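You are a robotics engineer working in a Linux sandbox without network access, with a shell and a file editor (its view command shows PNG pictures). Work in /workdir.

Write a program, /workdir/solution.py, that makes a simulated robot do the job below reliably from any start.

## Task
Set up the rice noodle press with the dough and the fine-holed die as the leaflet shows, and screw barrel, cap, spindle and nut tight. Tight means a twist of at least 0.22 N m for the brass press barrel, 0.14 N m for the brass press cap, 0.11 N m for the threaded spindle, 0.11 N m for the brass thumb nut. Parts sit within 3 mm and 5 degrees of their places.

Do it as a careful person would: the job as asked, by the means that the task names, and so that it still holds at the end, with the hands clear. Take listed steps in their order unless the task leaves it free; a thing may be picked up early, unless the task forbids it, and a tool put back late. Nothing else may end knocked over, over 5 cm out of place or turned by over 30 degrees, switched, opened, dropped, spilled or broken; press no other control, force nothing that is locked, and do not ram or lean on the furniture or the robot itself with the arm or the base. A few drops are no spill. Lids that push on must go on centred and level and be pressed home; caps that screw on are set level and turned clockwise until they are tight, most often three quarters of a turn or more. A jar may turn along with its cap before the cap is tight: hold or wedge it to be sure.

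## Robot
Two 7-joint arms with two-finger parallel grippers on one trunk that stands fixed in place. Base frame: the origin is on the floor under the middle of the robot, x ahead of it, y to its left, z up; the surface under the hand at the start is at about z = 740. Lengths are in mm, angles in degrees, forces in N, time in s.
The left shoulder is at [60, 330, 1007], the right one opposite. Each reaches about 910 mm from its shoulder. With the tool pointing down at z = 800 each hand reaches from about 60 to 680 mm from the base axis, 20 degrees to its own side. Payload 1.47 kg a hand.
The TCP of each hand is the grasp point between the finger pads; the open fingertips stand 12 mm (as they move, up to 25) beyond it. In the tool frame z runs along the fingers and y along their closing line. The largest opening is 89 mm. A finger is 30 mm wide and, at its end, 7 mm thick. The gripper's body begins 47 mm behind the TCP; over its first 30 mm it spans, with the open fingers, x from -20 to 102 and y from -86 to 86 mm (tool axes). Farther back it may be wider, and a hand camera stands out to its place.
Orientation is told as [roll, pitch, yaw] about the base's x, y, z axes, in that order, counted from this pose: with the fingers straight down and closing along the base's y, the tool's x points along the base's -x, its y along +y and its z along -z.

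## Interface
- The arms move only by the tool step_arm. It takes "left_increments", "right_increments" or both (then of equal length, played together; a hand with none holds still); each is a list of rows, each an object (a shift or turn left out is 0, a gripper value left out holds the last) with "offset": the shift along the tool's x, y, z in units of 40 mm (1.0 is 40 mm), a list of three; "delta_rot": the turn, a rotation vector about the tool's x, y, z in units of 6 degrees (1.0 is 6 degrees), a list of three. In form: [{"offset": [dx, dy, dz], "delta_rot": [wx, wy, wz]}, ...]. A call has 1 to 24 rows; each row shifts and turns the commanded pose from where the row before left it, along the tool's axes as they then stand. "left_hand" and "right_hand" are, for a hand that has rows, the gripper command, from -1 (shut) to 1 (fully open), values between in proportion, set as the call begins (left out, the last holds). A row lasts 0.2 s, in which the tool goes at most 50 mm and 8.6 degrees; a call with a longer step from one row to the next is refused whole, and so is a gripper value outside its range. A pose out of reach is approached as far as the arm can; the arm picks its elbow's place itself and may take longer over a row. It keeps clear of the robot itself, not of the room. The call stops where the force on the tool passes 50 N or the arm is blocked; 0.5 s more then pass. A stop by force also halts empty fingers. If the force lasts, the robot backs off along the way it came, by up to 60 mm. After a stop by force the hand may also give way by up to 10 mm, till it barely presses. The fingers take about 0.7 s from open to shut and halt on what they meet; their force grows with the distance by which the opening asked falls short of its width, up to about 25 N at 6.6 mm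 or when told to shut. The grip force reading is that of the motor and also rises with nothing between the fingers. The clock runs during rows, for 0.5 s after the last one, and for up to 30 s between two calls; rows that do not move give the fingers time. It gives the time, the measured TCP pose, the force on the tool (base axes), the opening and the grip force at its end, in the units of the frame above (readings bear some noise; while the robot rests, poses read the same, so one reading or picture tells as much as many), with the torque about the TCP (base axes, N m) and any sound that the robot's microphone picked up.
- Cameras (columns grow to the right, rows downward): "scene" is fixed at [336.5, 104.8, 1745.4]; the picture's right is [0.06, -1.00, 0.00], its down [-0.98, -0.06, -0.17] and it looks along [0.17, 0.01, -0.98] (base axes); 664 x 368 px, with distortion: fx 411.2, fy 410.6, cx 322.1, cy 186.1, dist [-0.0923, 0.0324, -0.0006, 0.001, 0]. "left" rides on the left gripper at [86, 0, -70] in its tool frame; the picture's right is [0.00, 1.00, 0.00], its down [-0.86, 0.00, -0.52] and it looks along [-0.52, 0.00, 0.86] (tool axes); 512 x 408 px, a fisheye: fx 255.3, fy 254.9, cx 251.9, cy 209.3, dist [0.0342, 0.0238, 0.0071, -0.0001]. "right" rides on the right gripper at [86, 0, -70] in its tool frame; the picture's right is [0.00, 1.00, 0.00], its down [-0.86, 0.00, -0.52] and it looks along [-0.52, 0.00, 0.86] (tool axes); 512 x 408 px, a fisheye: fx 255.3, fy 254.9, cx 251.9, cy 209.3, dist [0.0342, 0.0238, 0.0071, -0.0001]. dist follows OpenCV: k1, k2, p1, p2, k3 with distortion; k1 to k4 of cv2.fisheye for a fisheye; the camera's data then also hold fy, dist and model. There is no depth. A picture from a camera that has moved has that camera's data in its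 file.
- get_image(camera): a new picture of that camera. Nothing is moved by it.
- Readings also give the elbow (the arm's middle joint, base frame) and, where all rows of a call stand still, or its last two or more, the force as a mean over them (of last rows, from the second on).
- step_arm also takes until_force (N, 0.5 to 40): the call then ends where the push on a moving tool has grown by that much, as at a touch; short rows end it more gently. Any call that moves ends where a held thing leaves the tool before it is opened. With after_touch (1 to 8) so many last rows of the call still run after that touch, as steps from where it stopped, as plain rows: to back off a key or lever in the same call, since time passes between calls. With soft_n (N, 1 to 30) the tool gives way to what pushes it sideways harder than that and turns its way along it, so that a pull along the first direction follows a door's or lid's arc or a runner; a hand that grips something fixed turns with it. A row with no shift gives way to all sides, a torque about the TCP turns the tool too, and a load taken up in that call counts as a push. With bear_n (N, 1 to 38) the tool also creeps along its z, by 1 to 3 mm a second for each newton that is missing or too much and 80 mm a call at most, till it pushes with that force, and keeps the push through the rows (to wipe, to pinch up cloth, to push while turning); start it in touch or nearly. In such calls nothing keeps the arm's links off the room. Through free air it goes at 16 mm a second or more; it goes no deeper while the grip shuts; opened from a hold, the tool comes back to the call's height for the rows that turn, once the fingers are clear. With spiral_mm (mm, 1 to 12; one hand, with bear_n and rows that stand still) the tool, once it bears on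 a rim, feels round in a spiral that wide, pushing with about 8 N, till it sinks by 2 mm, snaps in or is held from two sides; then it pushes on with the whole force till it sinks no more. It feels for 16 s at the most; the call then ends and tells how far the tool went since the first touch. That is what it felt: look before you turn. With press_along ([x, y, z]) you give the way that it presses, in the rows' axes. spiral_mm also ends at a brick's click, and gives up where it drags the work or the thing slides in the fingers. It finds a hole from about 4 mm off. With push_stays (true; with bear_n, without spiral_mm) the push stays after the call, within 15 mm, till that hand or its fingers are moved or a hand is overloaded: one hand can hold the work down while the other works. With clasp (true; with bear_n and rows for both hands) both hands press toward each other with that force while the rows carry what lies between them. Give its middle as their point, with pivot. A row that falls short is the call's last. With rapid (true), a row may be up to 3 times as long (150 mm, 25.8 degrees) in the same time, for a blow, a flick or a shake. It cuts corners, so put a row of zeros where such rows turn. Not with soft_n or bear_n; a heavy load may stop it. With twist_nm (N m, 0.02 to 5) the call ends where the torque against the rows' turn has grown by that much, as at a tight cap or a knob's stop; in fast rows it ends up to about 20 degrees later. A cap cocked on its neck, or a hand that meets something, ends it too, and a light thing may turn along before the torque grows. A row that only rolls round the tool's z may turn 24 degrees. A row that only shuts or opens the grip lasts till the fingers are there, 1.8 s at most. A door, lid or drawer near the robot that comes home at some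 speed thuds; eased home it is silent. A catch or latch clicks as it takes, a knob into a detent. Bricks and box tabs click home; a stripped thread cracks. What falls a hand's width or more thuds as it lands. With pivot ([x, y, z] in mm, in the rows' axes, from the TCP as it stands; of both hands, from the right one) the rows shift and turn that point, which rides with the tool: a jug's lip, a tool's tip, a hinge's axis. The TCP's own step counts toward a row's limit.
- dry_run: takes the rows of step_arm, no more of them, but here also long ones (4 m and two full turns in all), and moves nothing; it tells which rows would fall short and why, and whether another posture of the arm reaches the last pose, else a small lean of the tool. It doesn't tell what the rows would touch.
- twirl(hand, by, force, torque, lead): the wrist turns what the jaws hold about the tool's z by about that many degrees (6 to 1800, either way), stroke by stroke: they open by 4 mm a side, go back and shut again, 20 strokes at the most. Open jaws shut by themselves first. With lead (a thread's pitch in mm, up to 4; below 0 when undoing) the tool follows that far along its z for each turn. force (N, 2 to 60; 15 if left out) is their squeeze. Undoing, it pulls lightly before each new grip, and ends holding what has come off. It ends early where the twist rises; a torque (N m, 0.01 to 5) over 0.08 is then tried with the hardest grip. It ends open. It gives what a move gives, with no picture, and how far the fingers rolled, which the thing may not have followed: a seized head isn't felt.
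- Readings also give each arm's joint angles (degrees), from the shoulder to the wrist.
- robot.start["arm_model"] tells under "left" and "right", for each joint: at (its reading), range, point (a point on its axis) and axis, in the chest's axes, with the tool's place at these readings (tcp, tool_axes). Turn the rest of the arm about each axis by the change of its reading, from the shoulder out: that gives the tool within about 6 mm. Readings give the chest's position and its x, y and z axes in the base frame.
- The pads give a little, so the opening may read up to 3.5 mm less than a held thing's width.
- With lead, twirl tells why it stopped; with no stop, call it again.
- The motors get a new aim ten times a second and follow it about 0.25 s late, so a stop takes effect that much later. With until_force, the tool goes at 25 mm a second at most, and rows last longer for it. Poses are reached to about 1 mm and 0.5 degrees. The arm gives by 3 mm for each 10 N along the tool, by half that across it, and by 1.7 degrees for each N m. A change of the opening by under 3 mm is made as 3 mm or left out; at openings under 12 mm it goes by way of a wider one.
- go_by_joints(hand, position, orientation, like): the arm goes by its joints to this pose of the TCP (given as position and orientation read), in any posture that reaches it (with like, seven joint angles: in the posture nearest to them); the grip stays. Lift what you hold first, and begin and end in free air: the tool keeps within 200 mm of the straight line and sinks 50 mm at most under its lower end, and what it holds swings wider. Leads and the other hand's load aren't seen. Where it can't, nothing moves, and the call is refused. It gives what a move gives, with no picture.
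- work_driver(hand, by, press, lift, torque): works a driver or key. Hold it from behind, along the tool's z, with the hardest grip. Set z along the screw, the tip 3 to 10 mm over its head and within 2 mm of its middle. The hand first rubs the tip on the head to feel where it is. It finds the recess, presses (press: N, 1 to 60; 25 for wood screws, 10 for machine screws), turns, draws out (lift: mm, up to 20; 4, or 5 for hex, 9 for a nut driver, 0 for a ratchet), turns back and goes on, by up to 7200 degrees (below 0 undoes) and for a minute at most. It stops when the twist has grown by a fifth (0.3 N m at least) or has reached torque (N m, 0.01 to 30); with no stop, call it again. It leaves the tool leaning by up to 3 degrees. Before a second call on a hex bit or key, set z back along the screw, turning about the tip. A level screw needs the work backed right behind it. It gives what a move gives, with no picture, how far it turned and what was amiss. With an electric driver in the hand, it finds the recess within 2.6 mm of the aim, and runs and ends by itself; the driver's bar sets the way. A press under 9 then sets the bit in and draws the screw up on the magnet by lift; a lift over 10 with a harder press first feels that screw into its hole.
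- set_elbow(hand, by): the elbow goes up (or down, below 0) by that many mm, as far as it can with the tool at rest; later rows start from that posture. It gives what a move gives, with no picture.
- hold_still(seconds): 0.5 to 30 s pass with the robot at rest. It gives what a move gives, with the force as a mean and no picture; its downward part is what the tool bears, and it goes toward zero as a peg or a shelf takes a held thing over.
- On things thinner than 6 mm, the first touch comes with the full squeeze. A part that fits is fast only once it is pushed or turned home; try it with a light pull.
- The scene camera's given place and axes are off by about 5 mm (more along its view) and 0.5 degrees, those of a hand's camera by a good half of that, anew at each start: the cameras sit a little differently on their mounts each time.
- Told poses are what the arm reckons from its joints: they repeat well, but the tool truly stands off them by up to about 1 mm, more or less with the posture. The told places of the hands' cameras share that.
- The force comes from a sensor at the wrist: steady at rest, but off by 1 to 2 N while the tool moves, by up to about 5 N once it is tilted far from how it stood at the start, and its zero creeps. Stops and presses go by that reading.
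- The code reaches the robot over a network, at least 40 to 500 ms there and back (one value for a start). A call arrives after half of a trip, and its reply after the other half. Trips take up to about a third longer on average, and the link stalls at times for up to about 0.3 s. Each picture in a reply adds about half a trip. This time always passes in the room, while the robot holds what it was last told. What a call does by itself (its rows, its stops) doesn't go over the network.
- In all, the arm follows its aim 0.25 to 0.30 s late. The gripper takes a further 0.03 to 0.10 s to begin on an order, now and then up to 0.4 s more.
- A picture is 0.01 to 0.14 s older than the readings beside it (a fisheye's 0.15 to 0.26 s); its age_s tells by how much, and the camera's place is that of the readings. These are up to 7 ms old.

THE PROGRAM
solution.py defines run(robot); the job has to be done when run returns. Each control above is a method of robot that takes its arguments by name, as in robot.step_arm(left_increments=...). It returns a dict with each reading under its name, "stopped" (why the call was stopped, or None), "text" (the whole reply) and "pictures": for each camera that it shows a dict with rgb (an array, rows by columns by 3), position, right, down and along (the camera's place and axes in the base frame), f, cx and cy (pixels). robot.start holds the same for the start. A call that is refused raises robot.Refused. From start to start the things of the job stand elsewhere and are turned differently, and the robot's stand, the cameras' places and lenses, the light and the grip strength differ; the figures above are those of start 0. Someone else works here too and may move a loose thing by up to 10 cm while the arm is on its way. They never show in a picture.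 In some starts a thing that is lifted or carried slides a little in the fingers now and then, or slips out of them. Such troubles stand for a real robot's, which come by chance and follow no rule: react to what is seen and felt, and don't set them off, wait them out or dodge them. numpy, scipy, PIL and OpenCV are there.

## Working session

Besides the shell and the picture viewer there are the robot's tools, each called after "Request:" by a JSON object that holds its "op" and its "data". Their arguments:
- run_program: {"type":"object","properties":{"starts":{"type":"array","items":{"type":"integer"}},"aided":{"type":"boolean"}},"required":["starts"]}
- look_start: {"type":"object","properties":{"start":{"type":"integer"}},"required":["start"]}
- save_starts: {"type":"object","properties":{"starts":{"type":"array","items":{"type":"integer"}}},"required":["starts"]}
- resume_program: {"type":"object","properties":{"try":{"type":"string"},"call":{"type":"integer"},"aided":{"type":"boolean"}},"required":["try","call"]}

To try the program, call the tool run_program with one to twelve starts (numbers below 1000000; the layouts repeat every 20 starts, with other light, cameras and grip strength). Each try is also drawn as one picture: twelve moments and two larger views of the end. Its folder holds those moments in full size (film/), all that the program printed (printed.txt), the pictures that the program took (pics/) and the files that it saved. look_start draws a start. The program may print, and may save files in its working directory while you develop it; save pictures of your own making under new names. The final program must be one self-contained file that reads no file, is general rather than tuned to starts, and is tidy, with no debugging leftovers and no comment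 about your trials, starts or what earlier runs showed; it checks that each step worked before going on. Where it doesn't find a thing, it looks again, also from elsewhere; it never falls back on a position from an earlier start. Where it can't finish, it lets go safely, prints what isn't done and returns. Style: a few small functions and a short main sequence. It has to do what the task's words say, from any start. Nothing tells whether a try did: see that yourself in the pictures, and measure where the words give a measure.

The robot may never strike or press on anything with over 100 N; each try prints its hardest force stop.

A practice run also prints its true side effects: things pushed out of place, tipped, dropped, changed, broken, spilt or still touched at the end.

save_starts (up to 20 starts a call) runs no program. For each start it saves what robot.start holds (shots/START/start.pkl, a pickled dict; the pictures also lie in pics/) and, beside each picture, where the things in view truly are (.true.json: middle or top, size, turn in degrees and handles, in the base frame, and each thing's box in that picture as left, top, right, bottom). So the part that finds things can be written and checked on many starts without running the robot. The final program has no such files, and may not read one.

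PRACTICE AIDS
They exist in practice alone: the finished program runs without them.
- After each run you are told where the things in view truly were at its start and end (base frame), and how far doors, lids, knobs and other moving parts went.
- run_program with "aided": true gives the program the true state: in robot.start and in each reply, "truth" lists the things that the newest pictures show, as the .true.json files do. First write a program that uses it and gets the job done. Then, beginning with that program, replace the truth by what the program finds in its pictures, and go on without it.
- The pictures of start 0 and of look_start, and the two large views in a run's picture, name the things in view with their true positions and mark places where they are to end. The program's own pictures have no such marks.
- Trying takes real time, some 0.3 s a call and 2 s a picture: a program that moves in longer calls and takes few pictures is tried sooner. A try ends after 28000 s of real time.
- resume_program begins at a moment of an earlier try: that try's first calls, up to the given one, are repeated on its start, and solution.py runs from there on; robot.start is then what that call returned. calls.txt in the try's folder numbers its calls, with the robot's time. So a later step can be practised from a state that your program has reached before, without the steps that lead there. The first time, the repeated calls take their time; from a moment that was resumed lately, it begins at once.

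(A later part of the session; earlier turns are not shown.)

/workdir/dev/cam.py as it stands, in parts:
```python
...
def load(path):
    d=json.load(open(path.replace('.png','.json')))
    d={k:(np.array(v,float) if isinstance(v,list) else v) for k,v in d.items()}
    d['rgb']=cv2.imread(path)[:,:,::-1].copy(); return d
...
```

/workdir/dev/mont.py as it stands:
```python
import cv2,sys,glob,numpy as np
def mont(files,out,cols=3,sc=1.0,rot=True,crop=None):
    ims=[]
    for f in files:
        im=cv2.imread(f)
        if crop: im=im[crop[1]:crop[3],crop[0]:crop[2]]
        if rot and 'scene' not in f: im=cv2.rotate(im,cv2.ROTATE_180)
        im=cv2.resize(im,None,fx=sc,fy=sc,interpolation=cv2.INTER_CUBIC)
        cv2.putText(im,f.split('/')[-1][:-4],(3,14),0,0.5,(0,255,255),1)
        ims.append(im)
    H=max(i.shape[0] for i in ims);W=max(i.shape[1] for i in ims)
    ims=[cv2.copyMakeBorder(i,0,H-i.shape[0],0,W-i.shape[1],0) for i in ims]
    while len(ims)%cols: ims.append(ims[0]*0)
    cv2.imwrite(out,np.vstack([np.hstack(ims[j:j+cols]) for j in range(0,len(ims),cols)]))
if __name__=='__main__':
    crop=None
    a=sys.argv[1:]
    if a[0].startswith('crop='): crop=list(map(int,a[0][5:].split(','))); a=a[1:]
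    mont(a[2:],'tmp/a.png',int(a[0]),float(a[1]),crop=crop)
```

```bash
cd /workdir && grep -h " rel " runs/011_*/printed.txt | awk '{print}' | grep -E "^(lifted|above)" | cut -c1-130 | sort -k2,2 -s | awk '{print}' | python3 -c "
import sys,re
import collections
for l in sys.stdin:
    m=re.match(r'(\w+) (\w+) rel \[(.*?)\] tilt ([\d.]+).* w ([\d.]+)',l)
    if m and m[1]=='above': print(m[2],[round(float(x),1) for x in m[3].split()],m[4],m[5],end=' | ')
"; echo; grep -h tighten runs/011_*/printed.txt | grep -v nut | cut -c1-200; cat runs/011_start12/printed.txt | cut -c1-220 | tail -30; ls runs/011_start12
```

```text
barrel [-1.6, 0.5, 27.4] 0 51.4 | barrel [-5.5, 111.5, 165.1] 90 0.0 | barrel [0.7, -0.3, 27.3] 0 51.9 | barrel [-0.3, 0.2, 27.9] 1 52.0 | barrel [-0.7, -0.1, 28.4] 0 51.7 | barrel [0.1, 0.1, 28.2] 0 51.8 | barrel [-0.1, 0.8, 28.1] 0 52.0 | barrel [-0.1, 0.6, 27.6] 0 51.7 | barrel [-1.4, 0.5, 27.1] 0 51.5 | barrel [-0.4, 0.2, 26.2] 1 51.1 | cap [0.5, -0.3, 6.4] 0 59.8 | cap [-0.3, 0.1, 7.3] 0 59.7 | cap [1.9, -0.4, 6.8] 0 60.4 | cap [-75.7, -152.4, 193.1] 0 0.0 | cap [0.3, -0.3, 5.9] 0 60.5 | cap [-0.2, 0.4, 7.4] 0 59.6 | cap [0.4, 0.1, 7.5] 0 60.1 | cap [-0.8, 0.3, 7.8] 0 60.5 | cap [0.0, 0.0, 6.9] 0 60.1 | crank [-33.8, -0.2, 1.3] 0 24.1 | crank [-33.9, 0.6, 1.6] 0 24.1 | crank [-34.3, 0.5, 0.9] 1 24.0 | crank [-33.5, -0.0, 0.1] 0 24.1 | crank [-33.9, -1.1, 0.7] 0 24.0 | crank [35.0, 0.0, 0.9] 0 24.0 | crank [-34.7, 0.1, 0.3] 0 23.9 | crank [-34.2, 0.1, 0.2] 0 23.9 | dough [-0.8, 0.1, 35.2] 0 35.7 | dough [0.1, 0.1, 35.7] 0 36.0 | dough [1.0, -0.0, 36.4] 0 35.5 | dough [-1.4, 0.6, 36.2] 0 36.0 | dough [-0.1, -0.6, 36.5] 1 36.0 | dough [1.0, 0.4, 35.1] 0 36.0 | dough [0.3, 0.3, 36.5] 1 36.1 | dough [-0.2, 0.6, 35.3] 1 36.1 | dough [1.1, -0.2, 35.0] 2 35.6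 | fine [-0.3, 0.6, 20.6] 0 50.4 | fine [0.5, -0.2, 19.7] 0 50.8 | fine [0.3, -0.1, 20.2] 0 50.5 | fine [0.6, 0.0, 20.4] 1 50.9 | fine [-0.5, -0.5, 20.3] 1 50.8 | fine [-0.9, -0.1, 20.0] 0 50.8 | fine [-0.2, 0.3, 19.7] 1 50.8 | fine [-1.1, 0.1, 19.6] 1 50.8 | fine [1.1, -0.9, 19.4] 1 50.8 | fine [0.3, 0.3, 19.5] 0 50.5 | nut [-1.1, 0.4, 20.2] 1 24.8 | nut [1.1, 0.5, 20.1] 1 24.9 | nut [0.1, -0.4, 20.0] 1 24.8 | nut [-0.0, -0.2, 19.2] 1 24.8 | nut [0.1, 0.4, 19.1] 1 24.4 | nut [0.7, 0.1, 20.4] 1 24.4 | nut [0.1, -0.7, 19.3] 0 23.9 | nut [0.1, 0.1, 20.4] 1 24.8 | piston [-1.2, 0.1, 27.3] 0 19.6 | piston [-0.7, 0.7, 27.7] 0 19.7 | piston [-0.3, 0.6, 26.6] 0 19.6 | piston [-1.0, -0.7, 27.4] 0 19.6 | piston [-0.3, 0.1, 25.9] 0 19.4 | piston [0.2, 0.4, 26.7] 0 19.6 | piston [-0.4, 0.5, 26.6] 0 19.6 | piston [0.2, 0.3, 27.5] 0 19.6 | piston [0.5, 0.4, 26.5] 0 19.5 | spindle [0.3, 0.6, 30.4] 1 23.1 | spindle [0.1, -0.1, 30.7] 0 23.5 | spindle [0.5, -0.4, 30.6] 0 23.2 | spindle [-0.1, -0.8, 30.7] 0 23.8 | spindle [1.9, 0.7, 30.3] 1 23.6 | spindle [0.4, -0.2, 31.0] 0 23.5 | spindle [-0.5, -0.1, 31.0] 0 23.9 | spindle [0.2, 0.1, 31.0] 0 23.9 | 
  tighten barrel 1092 [0.03, 0.03, 0.04, 0.04, 0.1, 0.49]
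  tighten cap 1080 [0.02, 0.0, 0.03, 0.14, 0.19, 0.22, 0.24]
  tighten spindle 1076 [0.02, 0.02, 0.05, 0.13, 0.16, 0.19]
  tighten barrel 1092 [0.04, 0.02, 0.0, 0.02, 0.09, 0.46]
  tighten cap 1080 [0.01, 0.01, 0.05, 0.17, 0.21, 0.22, 0.35]
  tighten spindle 1080 [0.0, 0.0, 0.03, 0.13, 0.14, 0.17, 0.19]
  tighten barrel 1092 [0.01, -0.03, 0.03, 0.02, 0.09, 0.46]
  tighten cap 1072 [0.01, 0.01, 0.08, 0.12, 0.16, 0.2, 0.23]
  tighten spindle 1172 [0.03, 0.03, 0.04, 0.03, 0.03, 0.03, 0.03, 0.03, 0.03, 0.03, 0.09, 0.1, 0.1, 0.13, 0.16, 0.18]
  tighten barrel 1100 [0.04, 0.0, 0.03, 0.04, 0.08, 0.25, 0.19, 0.47]
  tighten barrel 1104 [0.0, 0.02, 0.02, 0.01, 0.03, 0.29, 0.15, 0.29, 0.44]
  tighten cap 1076 [0.03, 0.03, 0.08, 0.12, 0.14, 0.19, 0.22, 0.24]
  tighten spindle 1076 [0.0, 0.01, 0.03, 0.12, 0.15, 0.18]
  tighten barrel 1100 [0.0, 0.04, 0.04, 0.03, 0.11, 0.18, 0.31, 0.32, 0.17, 0.46]
  tighten cap 1072 [0.03, 0.04, 0.08, 0.13, 0.16, 0.21, 0.23]
  tighten spindle 1172 [0.03, 0.03, 0.04, 0.03, 0.03, 0.04, 0.03, 0.03, 0.03, 0.03, 0.04, 0.14, 0.17, 0.2]
  tighten barrel 1092 [0.0, 0.05, 0.04, 0.04, 0.06, 0.36]
  tighten cap 1076 [0.03, 0.02, 0.06, 0.18, 0.22, 0.25]
  tighten spindle 1072 [0.02, 0.03, 0.07, 0.08, 0.11, 0.15, 0.18]
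  tighten barrel 1092 [0.04, -0.03, 0.04, 0.04, 0.12, 0.22, 0.32, 0.47]
  tighten cap 1076 [0.0, 0.02, 0.07, 0.09, 0.13, 0.18, 0.2, 0.23]
  tighten spindle 1072 [0.02, 0.03, 0.06, 0.1, 0.12, 0.16, 0.18]
  tighten barrel 1160 [-0.02, 0.03, 0.02, 0.02, 0.03, 0.23, 0.2, 0.06, 0.34, 0.21, 0.09, 0.27, 0.2, 0.06, 0.24, 0.18, 0.06]
  tighten barrel 1280 [0.19, 0.08, 0.26, 0.15, 0.07, 0.23, 0.16, 0.08, 0.22, 0.09, 0.24, 0.17, 0.06, 0.24, 0.08, 0.42]
  tighten cap 1076 [0.03, 0.04, 0.08, 0.13, 0.16, 0.19, 0.22, 0.25]
  tighten spindle 1092 [0.01, 0.02, 0.04, 0.13, 0.1, 0.06, 0.06, 0.16, 0.16, 0.19]
gripped fine rel [ 0.31 -0.77 19.21] tilt 0 [345.0, 101.0, 764.0] [762.0, 765.0] w 50.8 gf 21.9 t 33.8
lifted fine rel [ 0.8   0.04 20.2 ] tilt 0 [345.0, 101.0, 865.0] [864.0, 867.0] w 50.8 gf 21.4 t 36.0
above fine rel [ 0.49 -0.21 19.7 ] tilt 0 [567.0, 11.0, 865.0] [863.0, 867.0] w 50.8 gf 21.8 t 39.0
   TRUE fine-holed die [568.0, 10.0, 821.0] yaw 96.0 tilt 0 [820.0, 823.0]
gripped barrel rel [-49.27  72.42  46.06] tilt 90 [647.0, 88.0, 766.0] [737.0, 795.0] w 0.0 gf 17.9 t 55.9
lifted barrel rel [-49.87  72.36 164.31] tilt 90 [647.0, 88.0, 766.0] [737.0, 795.0] w 0.0 gf 18.5 t 58.1
above barrel rel [ -5.48 111.51 165.09] tilt 90 [647.0, 88.0, 766.0] [737.0, 795.0] w 0.0 gf 17.4 t 62.6
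Traceback (most recent call last):
  File "solution.py", line 117, in run
    try: job(b,D)
         ~~~^^^^^
  File "solution.py", line 199, in job
    h=fetch('barrel',52,790,930); bring(h,'barrel',930,909,150); down(b,h,15,4,3); screw2(h,52,2,.22,'barrel'); after(h,950,'barrel')
                                  ~~~~~^^^^^^^^^^^^^^^^^^^^^^^^
  File "solution.py", line 171, in bring
    if np.linalg.norm(e)>60: raise RuntimeError('dropped '+k)
                             ^^^^^^^^^^^^^^^^^^^^^^^^^^^^^^^^
RuntimeError: dropped barrel
calls.txt
data.pkl
film
film.png
pics
printed.txt
solution.py
```

```bash
cd /workdir && cut -c1-200 runs/011_start12/calls.txt | tail -32; python3 -c "
import pickle
D=pickle.load(open('runs/011_start12/data.pkl','rb'))
for d in D:
    t=[v for k,v in d['truth'].items() if 'barrel' in k][0]; s=[v for k,v in d['truth'].items() if 'stand' in k][0]
    print(d['tag'],d['hand'],d['tcp'],d['R'][:2,0].round(2),t['centre'],t['tilt'],s['centre'],s['yaw'])
D=pickle.load(open('runs/011_start17/data.pkl','rb'))
for d in D:
    t=[v for k,v in d['truth'].items() if 'cap' in k][0]; s=[v for k,v in d['truth'].items() if 'stand' in k][0]
    print(d['tag'],d['hand'],d['tcp'],d['R'][:2,0].round(2),t['centre'],t['tilt'],s['centre'],s['yaw'])
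"
```

```text
32 33.8 s step_arm
33 33.9 s get_image
34 34.8 s step_arm
35 36.0 s step_arm
36 36.1 s get_image
37 38.1 s step_arm
38 39.0 s step_arm
39 39.1 s get_image
40 40.1 s step_arm
41 41.8 s step_arm
42 42.8 s step_arm
43 44.1 s step_arm
44 45.3 s step_arm
45 45.4 s get_image
46 45.6 s get_image
47 48.7 s step_arm
48 49.9 s step_arm
49 51.1 s step_arm
50 51.2 s get_image
51 52.3 s step_arm
52 53.4 s step_arm
53 54.4 s step_arm
54 55.9 s step_arm
55 56.0 s get_image
56 56.9 s step_arm
57 58.1 s step_arm
58 58.2 s get_image
59 59.7 s step_arm
60 60.9 s step_arm
61 61.8 s step_arm
62 62.6 s step_arm
63 62.7 s get_image
survey left [430.  169.9 999.6] [-1. -0.] [579.0, 144.0, 785.0] 0 [572.0, 11.0, 787.0] -91.0
survey right [ 430.2 -150.2 1000.1] [-1.  0.] [579.0, 144.0, 785.0] 0 [572.0, 11.0, 787.0] -91.0
survey left [600.6 169.7 980.2] [-1. -0.] [579.0, 144.0, 785.0] 0 [572.0, 11.0, 787.0] -91.0
survey right [ 600.  -170.1  979.3] [-1.  0.] [579.0, 144.0, 785.0] 0 [572.0, 11.0, 787.0] -91.0
cal left [567.6  11.  929.9] [-0.86 -0.52] [579.0, 144.0, 785.0] 0 [572.0, 11.0, 787.0] -91.0
cal left [566.7  11.1 859.9] [-0.85 -0.53] [579.0, 144.0, 785.0] 0 [572.0, 11.0, 787.0] -91.0
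cal left [567.8  11.4 860. ] [ 0.89 -0.45] [579.0, 144.0, 785.0] 0 [572.0, 11.0, 787.0] -91.0
cal left [567.7  11.3 860.2] [-0.2   0.98] [579.0, 144.0, 785.0] 0 [572.0, 11.0, 787.0] -91.0
cal left [567.2  11.3 929.9] [-0.37  0.93] [579.0, 144.0, 785.0] 0 [572.0, 11.0, 787.0] -91.0
cal left [567.3  11.2 929.7] [ 0.99 -0.17] [579.0, 144.0, 785.0] 0 [572.0, 11.0, 787.0] -91.0
hover fine left [345.6 101.7 815.8] [-1.   -0.09] [579.0, 144.0, 785.0] 0 [572.0, 11.0, 787.0] -91.0
gripped fine left [345.3 101.9 783.2] [-1.   -0.09] [579.0, 144.0, 785.0] 0 [572.0, 11.0, 787.0] -91.0
lifted fine left [345.8 101.  885.2] [-1.   -0.09] [579.0, 144.0, 785.0] 0 [572.0, 11.0, 787.0] -91.0
above fine left [567.4  11.4 884.7] [-0.97 -0.26] [579.0, 144.0, 785.0] 0 [572.0, 11.0, 787.0] -91.0
after fine left [567.6  10.5 874.9] [-0.97 -0.26] [579.0, 144.0, 785.0] 0 [572.0, 11.0, 787.0] -91.0
hover barrel left [579.7 144.7 880.3] [0.09 1.  ] [579.0, 144.0, 785.0] 0 [572.0, 11.0, 787.0] -91.0
gripped barrel left [579.3 143.3 812.4] [0.09 1.  ] [647.0, 88.0, 766.0] 90 [572.0, 9.0, 787.0] -91.0
lifted barrel left [579.  144.3 930.1] [0.09 1.  ] [647.0, 88.0, 766.0] 90 [572.0, 9.0, 787.0] -91.0
above barrel left [567.7   9.  930.9] [-0.74  0.67] [647.0, 88.0, 766.0] 90 [572.0, 9.0, 787.0] -91.0
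survey left [430.2 169.6 999.7] [-1.  0.] [680.0, -163.0, 757.0] 0 [602.0, -8.0, 787.0] 5.0
survey right [ 430.2 -150.6 1000. ] [-1.  0.] [680.0, -163.0, 757.0] 0 [602.0, -8.0, 787.0] 5.0
survey left [600.1 171.4 980.4] [-1. -0.] [680.0, -163.0, 757.0] 0 [602.0, -8.0, 787.0] 5.0
survey right [ 599.4 -169.5  979.8] [-1.  0.] [680.0, -163.0, 757.0] 0 [602.0, -8.0, 787.0] 5.0
cal right [601.5 -11.8 930.3] [-0.8   0.61] [680.0, -163.0, 757.0] 0 [602.0, -8.0, 787.0] 5.0
cal right [602.3 -12.9 859.7] [-0.75  0.66] [680.0, -163.0, 757.0] 0 [602.0, -8.0, 787.0] 5.0
cal right [602.6 -12.9 859.4] [0.96 0.29] [680.0, -163.0, 757.0] 0 [602.0, -8.0, 787.0] 5.0
cal right [602.8 -12.4 859.7] [-0.37 -0.93] [680.0, -163.0, 757.0] 0 [602.0, -8.0, 787.0] 5.0
cal right [601.5 -12.9 930.3] [-0.47 -0.88] [680.0, -163.0, 757.0] 0 [602.0, -8.0, 787.0] 5.0
cal right [602.8 -12.8 930.5] [1.   0.07] [680.0, -163.0, 757.0] 0 [602.0, -8.0, 787.0] 5.0
hover fine right [368.3  77.  814.7] [-0.93  0.36] [680.0, -163.0, 757.0] 0 [602.0, -8.0, 787.0] 5.0
gripped fine right [368.7  76.9 783.9] [-0.93  0.36] [680.0, -163.0, 757.0] 0 [602.0, -8.0, 787.0] 5.0
lifted fine right [369.4  77.9 885.2] [-0.93  0.36] [680.0, -163.0, 757.0] 0 [602.0, -8.0, 787.0] 5.0
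above fine right [603.  -13.2 886.3] [-0.72  0.69] [680.0, -163.0, 757.0] 0 [602.0, -8.0, 787.0] 5.0
after fine right [601.6 -12.8 875.1] [-0.72  0.69] [680.0, -163.0, 757.0] 0 [602.0, -8.0, 787.0] 5.0
hover barrel left [620.8 141.5 879.2] [0.13 0.99] [680.0, -163.0, 757.0] 0 [602.0, -8.0, 787.0] 5.0
gripped barrel left [621.8 143.2 813.2] [0.13 0.99] [680.0, -163.0, 757.0] 0 [602.0, -8.0, 787.0] 5.0
lifted barrel left [622.3 142.6 930.3] [0.13 0.99] [680.0, -163.0, 757.0] 0 [602.0, -8.0, 787.0] 5.0
above barrel left [602.8 -12.3 930.4] [-0.33  0.94] [680.0, -163.0, 757.0] 0 [602.0, -8.0, 787.0] 5.0
done barrel left [602.  -12.3 893.3] [-0.74 -0.67] [680.0, -163.0, 757.0] 0 [602.0, -8.0, 787.0] 5.0
after barrel left [602.6 -11.7 945.4] [-0.75 -0.67] [680.0, -163.0, 757.0] 0 [602.0, -8.0, 787.0] 5.0
hover dough left [475.3 143.1 848.9] [-0.39  0.92] [680.0, -163.0, 757.0] 0 [602.0, -8.0, 787.0] 5.0
gripped dough left [475.9 143.4 807.2] [-0.39  0.92] [680.0, -163.0, 757.0] 0 [602.0, -8.0, 787.0] 5.0
lifted dough left [476.6 142.7 990.3] [-0.39  0.92] [680.0, -163.0, 757.0] 0 [602.0, -8.0, 787.0] 5.0
above dough left [602.3 -11.7 990.2] [-0.14  0.99] [680.0, -163.0, 757.0] 0 [602.0, -8.0, 787.0] 5.0
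after dough left [602.5 -12.  960.2] [-0.14  0.99] [680.0, -163.0, 757.0] 0 [602.0, -8.0, 787.0] 5.0
hover piston left [455.9 -63.  820.5] [-0.95 -0.32] [680.0, -163.0, 757.0] 0 [602.0, -8.0, 787.0] 5.0
gripped piston left [455.7 -63.4 782.3] [-0.95 -0.32] [680.0, -163.0, 757.0] 0 [602.0, -8.0, 787.0] 5.0
lifted piston left [455.5 -64.3 965.7] [-0.95 -0.32] [680.0, -163.0, 757.0] 0 [602.0, -8.0, 787.0] 5.0
above piston left [602.7 -12.  964.4] [-0.85 -0.52] [680.0, -163.0, 757.0] 0 [602.0, -8.0, 787.0] 5.0
after piston left [602.7 -12.8 949.9] [-0.85 -0.52] [680.0, -163.0, 757.0] 0 [602.0, -8.0, 787.0] 5.0
hover cap right [ 680.1 -161.8  823.3] [ 0.46 -0.89] [680.0, -163.0, 757.0] 0 [602.0, -8.0, 787.0] 5.0
gripped cap right [ 679.8 -163.1  763.1] [ 0.46 -0.89] [680.0, -163.0, 757.0] 0 [602.0, -8.0, 787.0] 5.0
lifted cap right [ 679.  -163.7  811.9] [ 0.46 -0.89] [679.0, -165.0, 757.0] 0 [602.0, -8.0, 787.0] 5.0
above cap right [602.2 -13.  950. ] [-1.   -0.01] [679.0, -165.0, 757.0] 0 [608.0, -6.0, 787.0] 10.0
```

View /workdir/runs/011_start12/film.png

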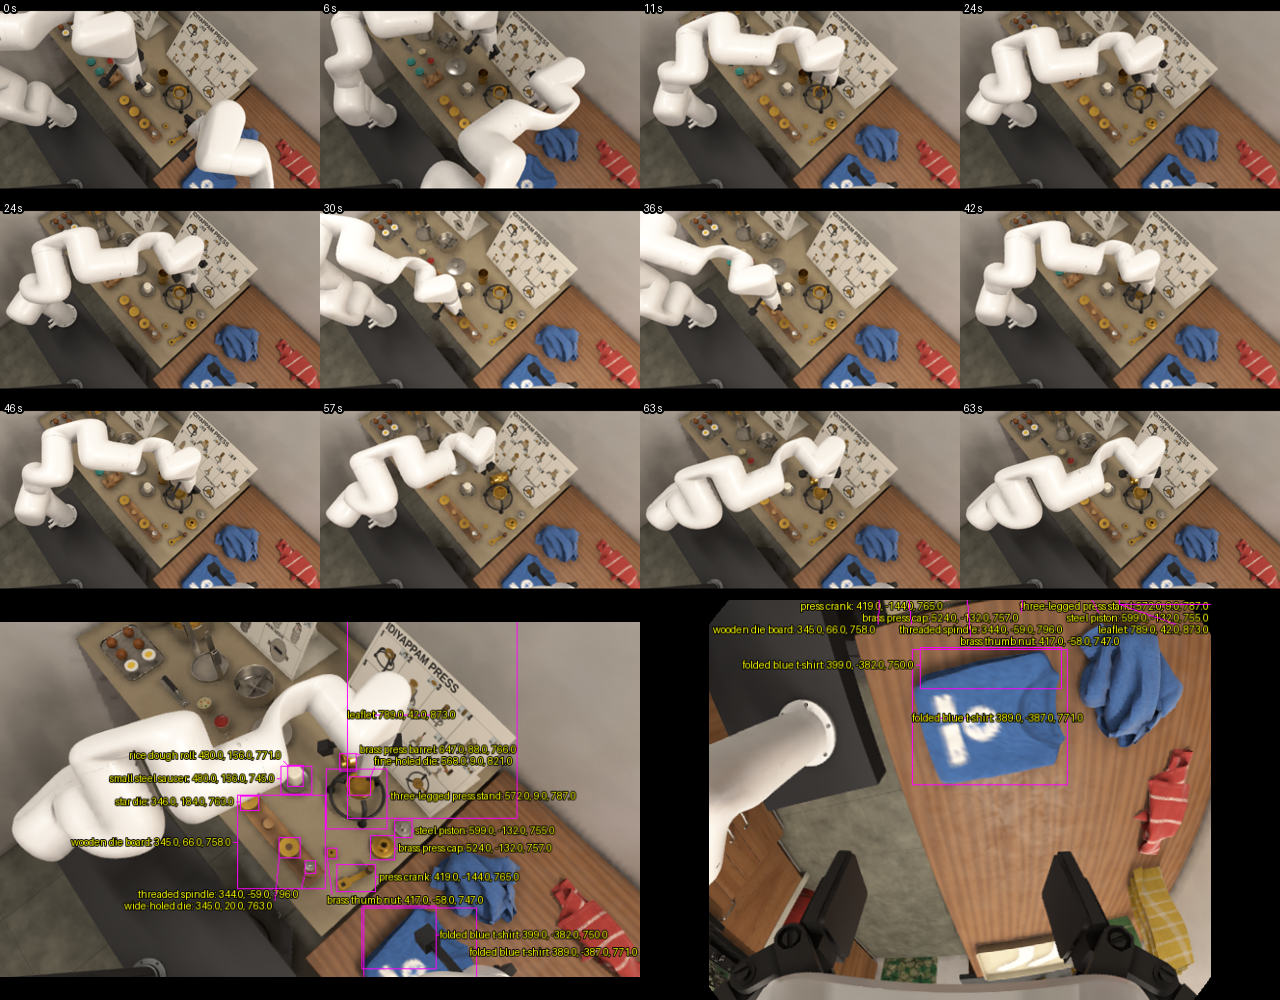

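```bash
cd /workdir && ls runs/011_start12/pics | grep png | tail -8; python3 dev/mont.py 3 1 $(ls runs/011_start12/pics/*left.png | tail -4 | head -3); python3 -c "
import pickle
D=pickle.load(open('runs/009_start18/data.pkl','rb'))
for d in D:
    s=[v for k,v in d['truth'].items() if 'stand' in k][0]
    print(d['tag'],d['hand'],d['tcp'],s['centre'],s['yaw'])
" | head -14
```

```text
042_left.png
045_left.png
052_left.png
053_scene.png
058_left.png
063_left.png
067_left.png
073_left.png
survey left [ 429.8  170.3 1000.2] [566.0, 84.0, 787.0] -97.0
survey right [ 430.2 -150.2 1000.2] [566.0, 84.0, 787.0] -97.0
survey left [620.2 169.9 979.9] [566.0, 84.0, 787.0] -97.0
survey right [ 620.2 -150.2  980.1] [566.0, 84.0, 787.0] -97.0
cal left [561.7  84.1 930.2] [566.0, 84.0, 787.0] -97.0
cal left [561.6  85.1 859.7] [508.0, 49.0, 787.0] -101.0
cal left [561.6  84.8 860. ] [508.0, 49.0, 787.0] -101.0
cal left [561.8  83.5 859.3] [508.0, 49.0, 787.0] -101.0
cal left [561.2  85.1 930.6] [508.0, 49.0, 787.0] -101.0
cal left [511.3  84.6 899.6] [508.0, 49.0, 787.0] -101.0
fine left [340.9 132.7 830.8] [508.0, 49.0, 787.0] -101.0
spindle left [341.4 -29.1 880.1] [508.0, 49.0, 787.0] -101.0
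dough left [458.8 230.1 833.5] [508.0, 49.0, 787.0] -101.0
barrel left [614.9 238.6 865.7] [508.0, 49.0, 787.0] -101.0
```

View /workdir/tmp/a.png

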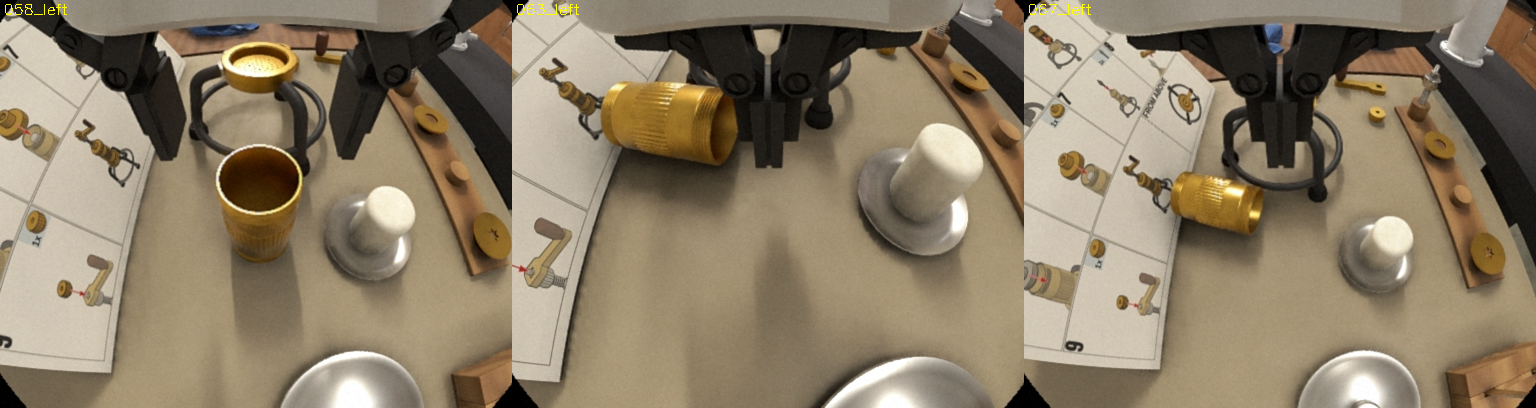

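```bash
cd /workdir && cat > dev/data.py <<'E'
import pickle,glob,numpy as np,cv2
S11=[1,2,3,5,7,8,12,13,15,17]
def run(s,n='011'): return pickle.load(open(f'/workdir/runs/{n}_start{s}/data.pkl','rb'))
def T(d,k): return [v for n,v in d['truth'].items() if k in n][0]
def ring(d):
    t=T(d,'stand'); a=np.radians(t['yaw']+90)
    return np.array(t['centre'][:2])-4.5*np.array([np.cos(a),np.sin(a)])
def sheet(ims,cols,out='/workdir/tmp/a.png',labels=None,sc=1,rot=True):
    o=[]
    for i,im in enumerate(ims):
        im=np.ascontiguousarray(im[::-1,::-1] if rot else im)
        if im.dtype!=np.uint8: im=np.clip(im*255.,0,255).astype(np.uint8)
        if im.ndim==2: im=np.dstack([im]*3)
        im=cv2.resize(im,None,fx=sc,fy=sc,interpolation=cv2.INTER_CUBIC if sc>=1 else cv2.INTER_AREA)
        if labels: cv2.putText(im,str(labels[i]),(3,14),0,.5,(0,255,255),1)
        o.append(im)
    H=max(i.shape[0] for i in o);W=max(i.shape[1] for i in o)
    o=[cv2.copyMakeBorder(i,0,H-i.shape[0],0,W-i.shape[1],0) for i in o]
    while len(o)%cols: o.append(o[0]*0)
    cv2.imwrite(out,np.vstack([np.hstack(o[j:j+cols]) for j in range(0,len(o),cols)])[:,:,::-1])
E
python3 -c "
import sys; sys.path.insert(0,'dev')
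from data import *
ims=[];L=[]
for s in S11:
    D=run(s)
    for k in ['fine','barrel','dough','piston','cap','spindle','crank','nut']:
        g=[d for d in D if d['tag']=='gripped '+k]
        if g:
            e=np.array(T(g[0],k)['centre'])-T(D[3],k)['centre']
            if np.abs(e).max()>3: print(s,k,e)
    if s in (1,2,7,13):
        for d in D[:4]: ims.append(d['pic']['rgb']); L.append(s)
sheet(ims,4,labels=L,sc=.8)
print({k:v for k,v in D[0]['pic'].items() if k!='rgb'}); print(D[0]['truth']['brass press cap'])
"
```

```text
1 piston [-36. -92.   0.]
8 piston [21. 61.  0.]
12 barrel [ 68. -56. -19.]
{'position': array([ 343.7,  170.6, 1068.8]), 'right': array([0.0021, 1.    , 0.0018]), 'down': array([ 0.8567, -0.0027,  0.5159]), 'along': array([ 5.158e-01,  5.000e-04, -8.567e-01]), 'f': 255.3, 'cx': 251.9, 'cy': 209.3, 'fy': 254.9, 'dist': array([ 0.0342,  0.0238,  0.0071, -0.0001]), 'model': 'fisheye', 'age_s': 0.212}
{'name': 'brass press cap', 'centre': [680.0, -163.0, 757.0], 'size': [60.0, 60.0, 34.0], 'yaw': -19.0, 'tilt': 0, 'foot_top_z': [740.0, 774.0]}
```

View /workdir/tmp/a.png

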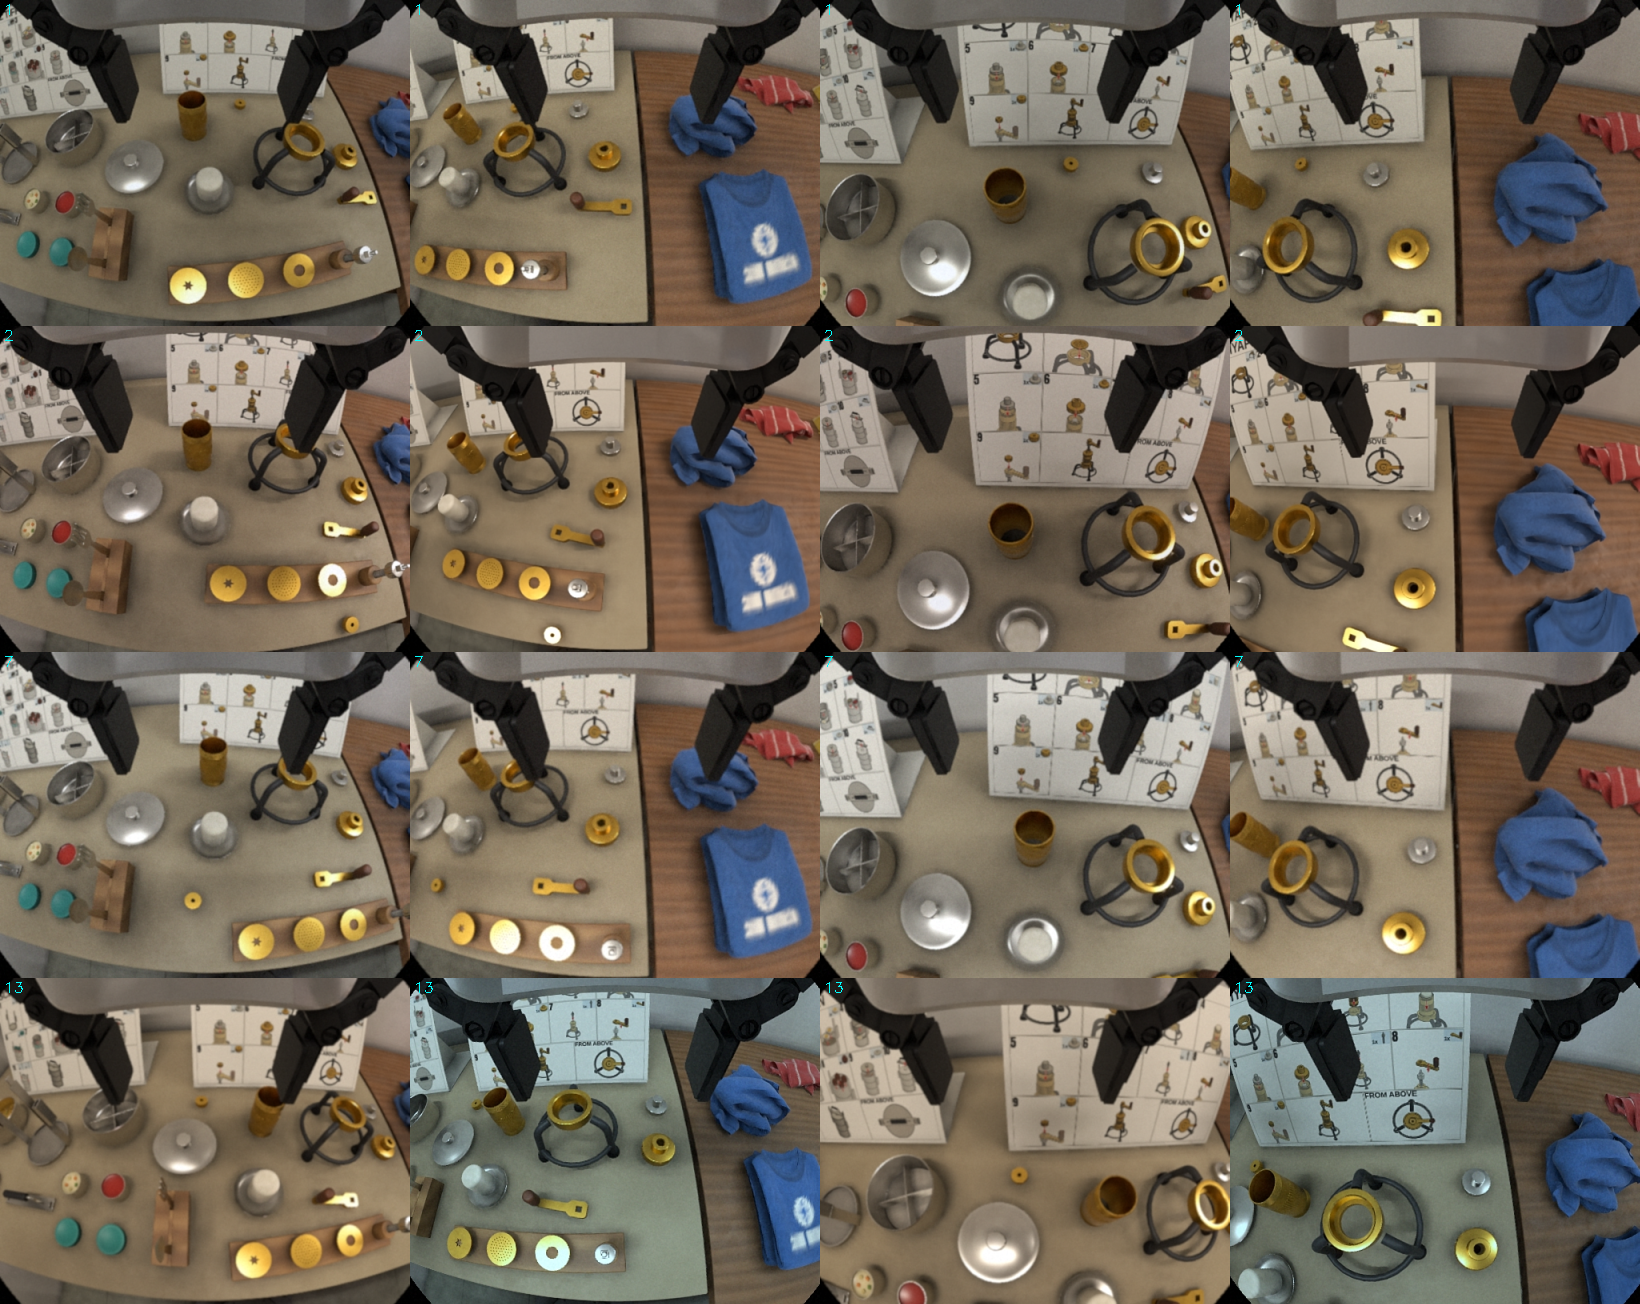

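```bash
cd /workdir && python3 -c "
import sys; sys.path.insert(0,'dev')
from data import *
D=run(13)
ims=[];L=[]
for d in D:
    if d['tag'].split()[0] in('hover','above','after') or d['tag']=='end': ims.append(d['pic']['rgb'][110:350,152:352]); L.append(d['tag'])
sheet(ims,6,labels=L,sc=1.5)
"
```

```text
(no output)
```

View /workdir/tmp/a.png

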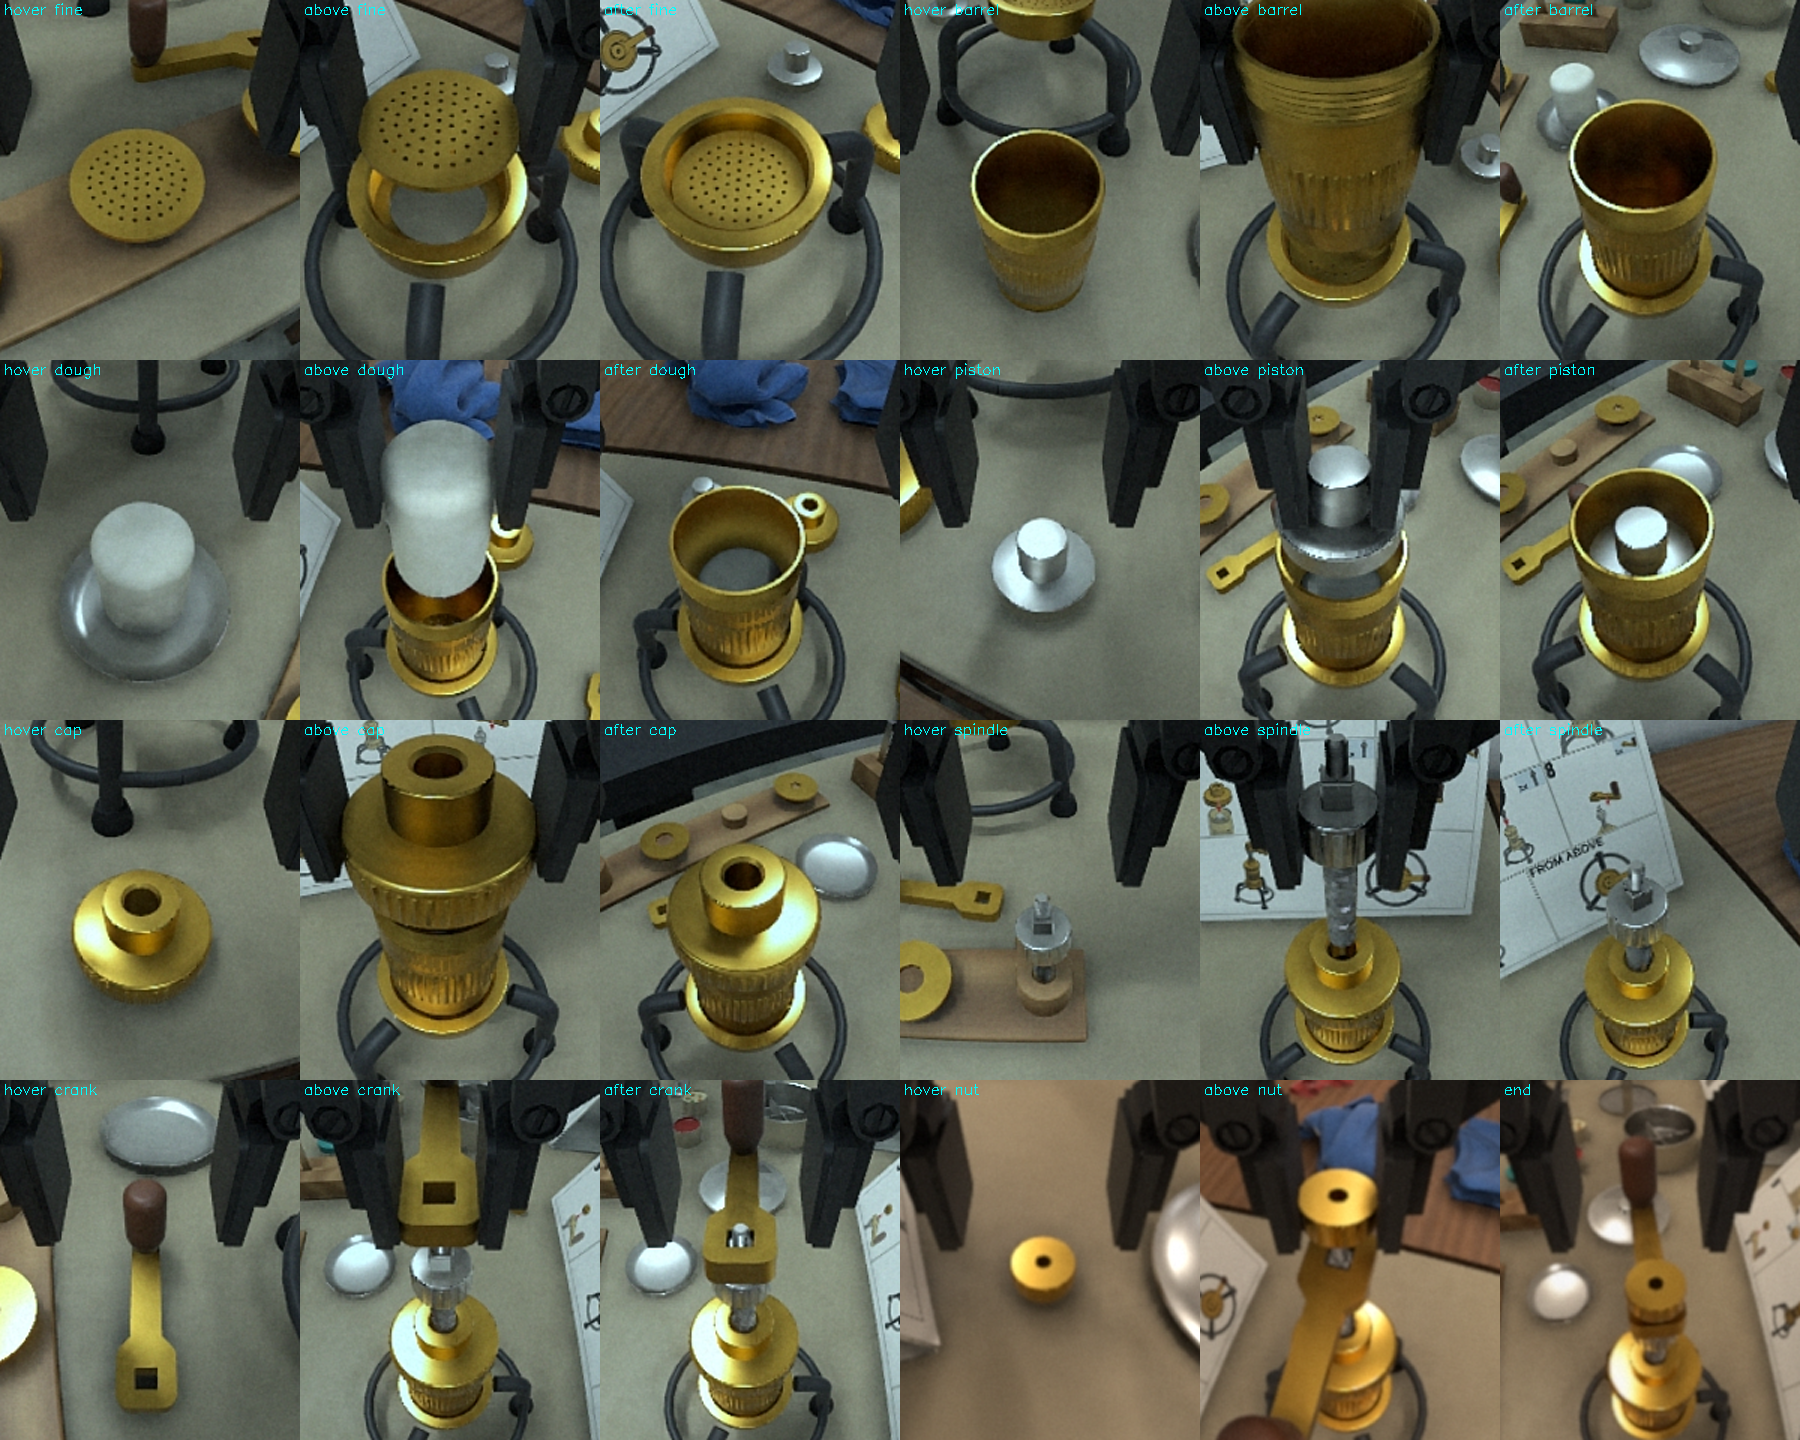

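```bash
cd /workdir && cat > dev/vis.py <<'E'
import itertools
import cv2
import numpy as np
from scipy.optimize import least_squares
from scipy.signal import fftconvolve
from scipy.spatial.transform import Rotation

TABLE = 740.0
UP = np.array([0.0, 0.0, 1.0])


def turn(vector):
    return Rotation.from_rotvec(vector, degrees=True).as_matrix()


def tip(width):
    return np.sqrt(55**2 - (width / 2 - 9) ** 2) - 30


def sample(image, pixels):
    grid = np.stack([pixels.real, pixels.imag], -1).astype(np.float32).reshape(-1, pixels.shape[-1], 2)
    return cv2.remap(image, grid, None, cv2.INTER_LINEAR).reshape(pixels.shape + image.shape[2:])

PAR=dict(sig=1.0,k=.012,loc=3,chroma=1.5)
class View:
    def __init__(self, picture, tcp, tool, width, mount=np.zeros(6)):
        self.picture, self.tcp, self.tool = picture, tcp, tool
        self.remount(mount)
        rgb = picture['rgb'].astype(np.float32)
        white = np.median(rgb[-20:-4, 150:350], (0, 1))
        self.rgb = rgb / white * white.mean() / np.median(rgb[:260])
        self.seen = self.unmasked(width)
        red, green, blue = cv2.split(cv2.GaussianBlur(self.rgb, (0, 0), PAR['sig']))
        edges = sum((cv2.Scharr(c, -1, 1, 0) + 1j * cv2.Scharr(c, -1, 0, 1)) ** 2 / 1024
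                    for c in ((red + green + blue) / 3, PAR['chroma']*(green - blue), PAR['chroma']*(red - green)))
        strength = np.sqrt(abs(edges)) + 1e-6
        edges *= self.seen / strength / (cv2.GaussianBlur(strength, (0, 0), PAR['loc']) + PAR['k']) / 2
        self.edges = np.dstack([edges.real, edges.imag]).astype(np.float32)

    def remount(self, mount):
        told = np.array([self.picture[name] for name in ('right', 'down', 'along')])
        self.eye = self.picture['position'] + mount[:3] @ told
        self.axes = turn(mount[3:]) @ told

    def pixels(self, points):
        lens = self.picture
        x, y, z = np.moveaxis((points - self.eye) @ self.axes.T, -1, 0)
        off_axis = np.hypot(x, y) + 1e-9
        angle = np.arctan2(off_axis, z)
        scale = angle * np.polyval([*lens['dist'][::-1], 1], angle**2) / off_axis
        return lens['cx'] + lens['f'] * scale * x + 1j * (lens['cy'] + lens['fy'] * scale * y)

    def unmasked(self, width):
        mask = np.zeros(self.rgb.shape[:2], np.uint8)
        cv2.circle(mask, (round(self.picture['cx']), round(self.picture['cy'])), 280, 1, -1)
        mask[:3] = mask[-52:] = mask[:, :3] = mask[:, -3:] = 0
        half, end = width / 2, tip(width)
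        finger = [(half, end), (half + 8, end), (half + 22, end - 45), (half, end - 45)]
        links = [(half, end - 45), (half + 24, end - 45), (half + 45, -50), (half, -50)]
        for side, section in itertools.product((-1, 1), (finger, links)):
            corners = np.array([(x, side * y, z) for x in (-15, 15) for y, z in section])
            spots = self.pixels(self.tcp + corners @ self.tool.T)
            cv2.fillConvexPoly(mask, cv2.convexHull(np.int32([spots.real, spots.imag]).T), 0)
        return cv2.erode(mask, np.ones((7, 7))).astype(np.float32)

    def edge_match(self, points, tangents):
        spots = self.pixels(points)
        along = self.pixels(points + tangents) - spots
        along = (along / abs(along)) ** 2
        edges = sample(self.edges, spots)
        return -edges[..., 0] * along.real - edges[..., 1] * along.imag


def arc(radius, height, middle=0.0, half=np.pi):
    angle = middle + np.linspace(-half, half, int(4 + half * min(radius, 26) / 1.5), endpoint=False)
    outward = np.c_[np.cos(angle), np.sin(angle), 0 * angle]
    return np.c_[radius * outward + height * UP, np.cross(UP, outward)]


def line(start, end):
    length = np.linalg.norm(np.subtract(end, start))
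    points = np.linspace(start, end, int(length / 3) + 3)[1:-1]
    return np.c_[points, 0 * points + np.subtract(end, start) / length]


def hidden(points, eye, drums):
    covered = np.zeros(len(points), bool)
    ray = eye - points
    nearest = -(points * ray)[:, :2].sum(1) / (ray[:, :2] ** 2).sum(1)
    for radius, bottom, top in drums:
        low, high = (np.maximum(z - points[:, 2], 0) / ray[:, 2] for z in (bottom, top))
        passing = points + np.clip(nearest, low, high)[:, None] * ray
        covered |= (high > low) & (np.hypot(*passing.T[:2]) < radius - 0.2)
    return covered


def outline(drums, eye):
    facing, distance = np.arctan2(eye[1], eye[0]), np.hypot(*eye[:2])
    edges = []
    for radius, bottom, top in drums:
        edges.append(arc(radius, top))
        if distance > radius and top > bottom:
            half = np.arccos(radius / distance)
            edges.append(arc(radius, bottom, facing, half))
            for angle in (facing - half, facing + half):
                x, y = radius * np.cos(angle), radius * np.sin(angle)
                edges.append(line([x, y, bottom], [x, y, top]))
    edges = np.vstack(edges)
    return edges[~hidden(edges[:, :3], eye, drums)]


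def fit(views, drums, origin, axes, spans, rounds=3, cover=None, steps=9):
    spans = np.array(spans, float)
    for _ in range(rounds):
        moves = np.array(list(itertools.product(*(np.linspace(-s, s, steps) if s else [0] for s in spans))))
        origins, turned = origin + moves[:, :3] @ axes.T, axes @ turn(moves[:, 3:])
        total, count = 0, 0
        for view in views:
            edges = outline(drums, (view.eye - origin) @ axes)
            if cover is not None:
                edges = edges[~hidden(origin + edges[:, :3] @ axes.T - cover[0], view.eye - cover[0], cover[1])]
            points, tangents = (part @ turned.transpose(0, 2, 1) for part in (edges[:, :3], edges[:, 3:]))
            total = total + view.edge_match(origins[:, None] + points, tangents).sum(1)
            count += sample(view.seen, view.pixels(origin + edges[:, :3] @ axes.T)).sum()
        best = np.argmax(total)
        origin, axes, spans = origins[best], turned[best], spans / 3
    return origin, axes, total[best] / (count + 10)
E
cat > dev/vt.py <<'E'
import sys; sys.path.insert(0,'/workdir/dev')
from data import *
from vis import *
np.set_printoptions(precision=2,suppress=True,linewidth=200)
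I=np.eye(3)
def V(d,m=np.zeros(6)): return View(d['pic'],d['tcp'],d['R'],d.get('w',88.7),m)
def draw(v,items,sc=3,half=90,c=None):
    im=v.picture['rgb'].copy(); im[v.seen==0]=im[v.seen==0]*.7+np.array([0,0,70])
    if c is None: c=v.pixels(items[0].mean(0)[None])[0]
    x0,y0=int(c.real)-half,int(c.imag)-half
    M=np.array([[sc,0,-x0*sc],[0,sc,-y0*sc]],float); o=cv2.warpAffine(im,M,(int(2*half*sc),)*2,flags=cv2.INTER_CUBIC)
    for P,col in zip(items,[(0,255,255),(255,0,255),(0,255,0)]*5):
        for p in v.pixels(P): cv2.circle(o,(int(round((p.real-x0)*sc)),int(round((p.imag-y0)*sc))),1,col,-1)
    return o
def pts(v,drums,o,A=I): return o+outline(drums,(v.eye-o)@A)[:,:3]@A.T
E
cat > tmp/t1.py <<'E'
import sys; sys.path.insert(0,'/workdir/dev')
from vt import *
import time
RING=[(35,-18,0),(27,0,0)]
ims=[]
for s in (13,2):
    D=run(s)
    for d in [d for d in D if d['tag']=='cal'][:3]:
        t=time.time();v=V(d); o,A,sc=fit([v],RING,np.r_[ring(d),834],I,[5,5,5,0,0,0],4); print(s,o-np.r_[ring(d),834],sc,time.time()-t)
        ims.append(draw(v,[pts(v,RING,o)],2.5,100))
d=[d for d in D if d['tag']=='above nut'][0]; v=V(d); ims.append(draw(v,[],1,250,256+204j)); ims.append(np.hypot(*v.edges.transpose(2,0,1)))
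d=[d for d in D if d['tag']=='hover cap'][0]; v=V(d); ims.append(draw(v,[],1,250,256+204j))
sheet(ims,3)
E
python3 tmp/t1.py
```

```text
13 [ 3.98  1.62 -1.06] 0.5851221737481532 0.13228464126586914
13 [2.73 2.59 0.65] 0.5271910785141043 0.08715415000915527
13 [ 1.94 -3.06  0.28] 0.5022913026663264 0.08934545516967773
2 [-4.91 -4.07  2.18] 0.5728921725032409 0.07356739044189453
2 [-4.17 -3.94  2.41] 0.5110430667617895 0.07369685173034668
2 [ 6.16 -1.02  2.96] 0.49392344412802774 0.06880760192871094
```

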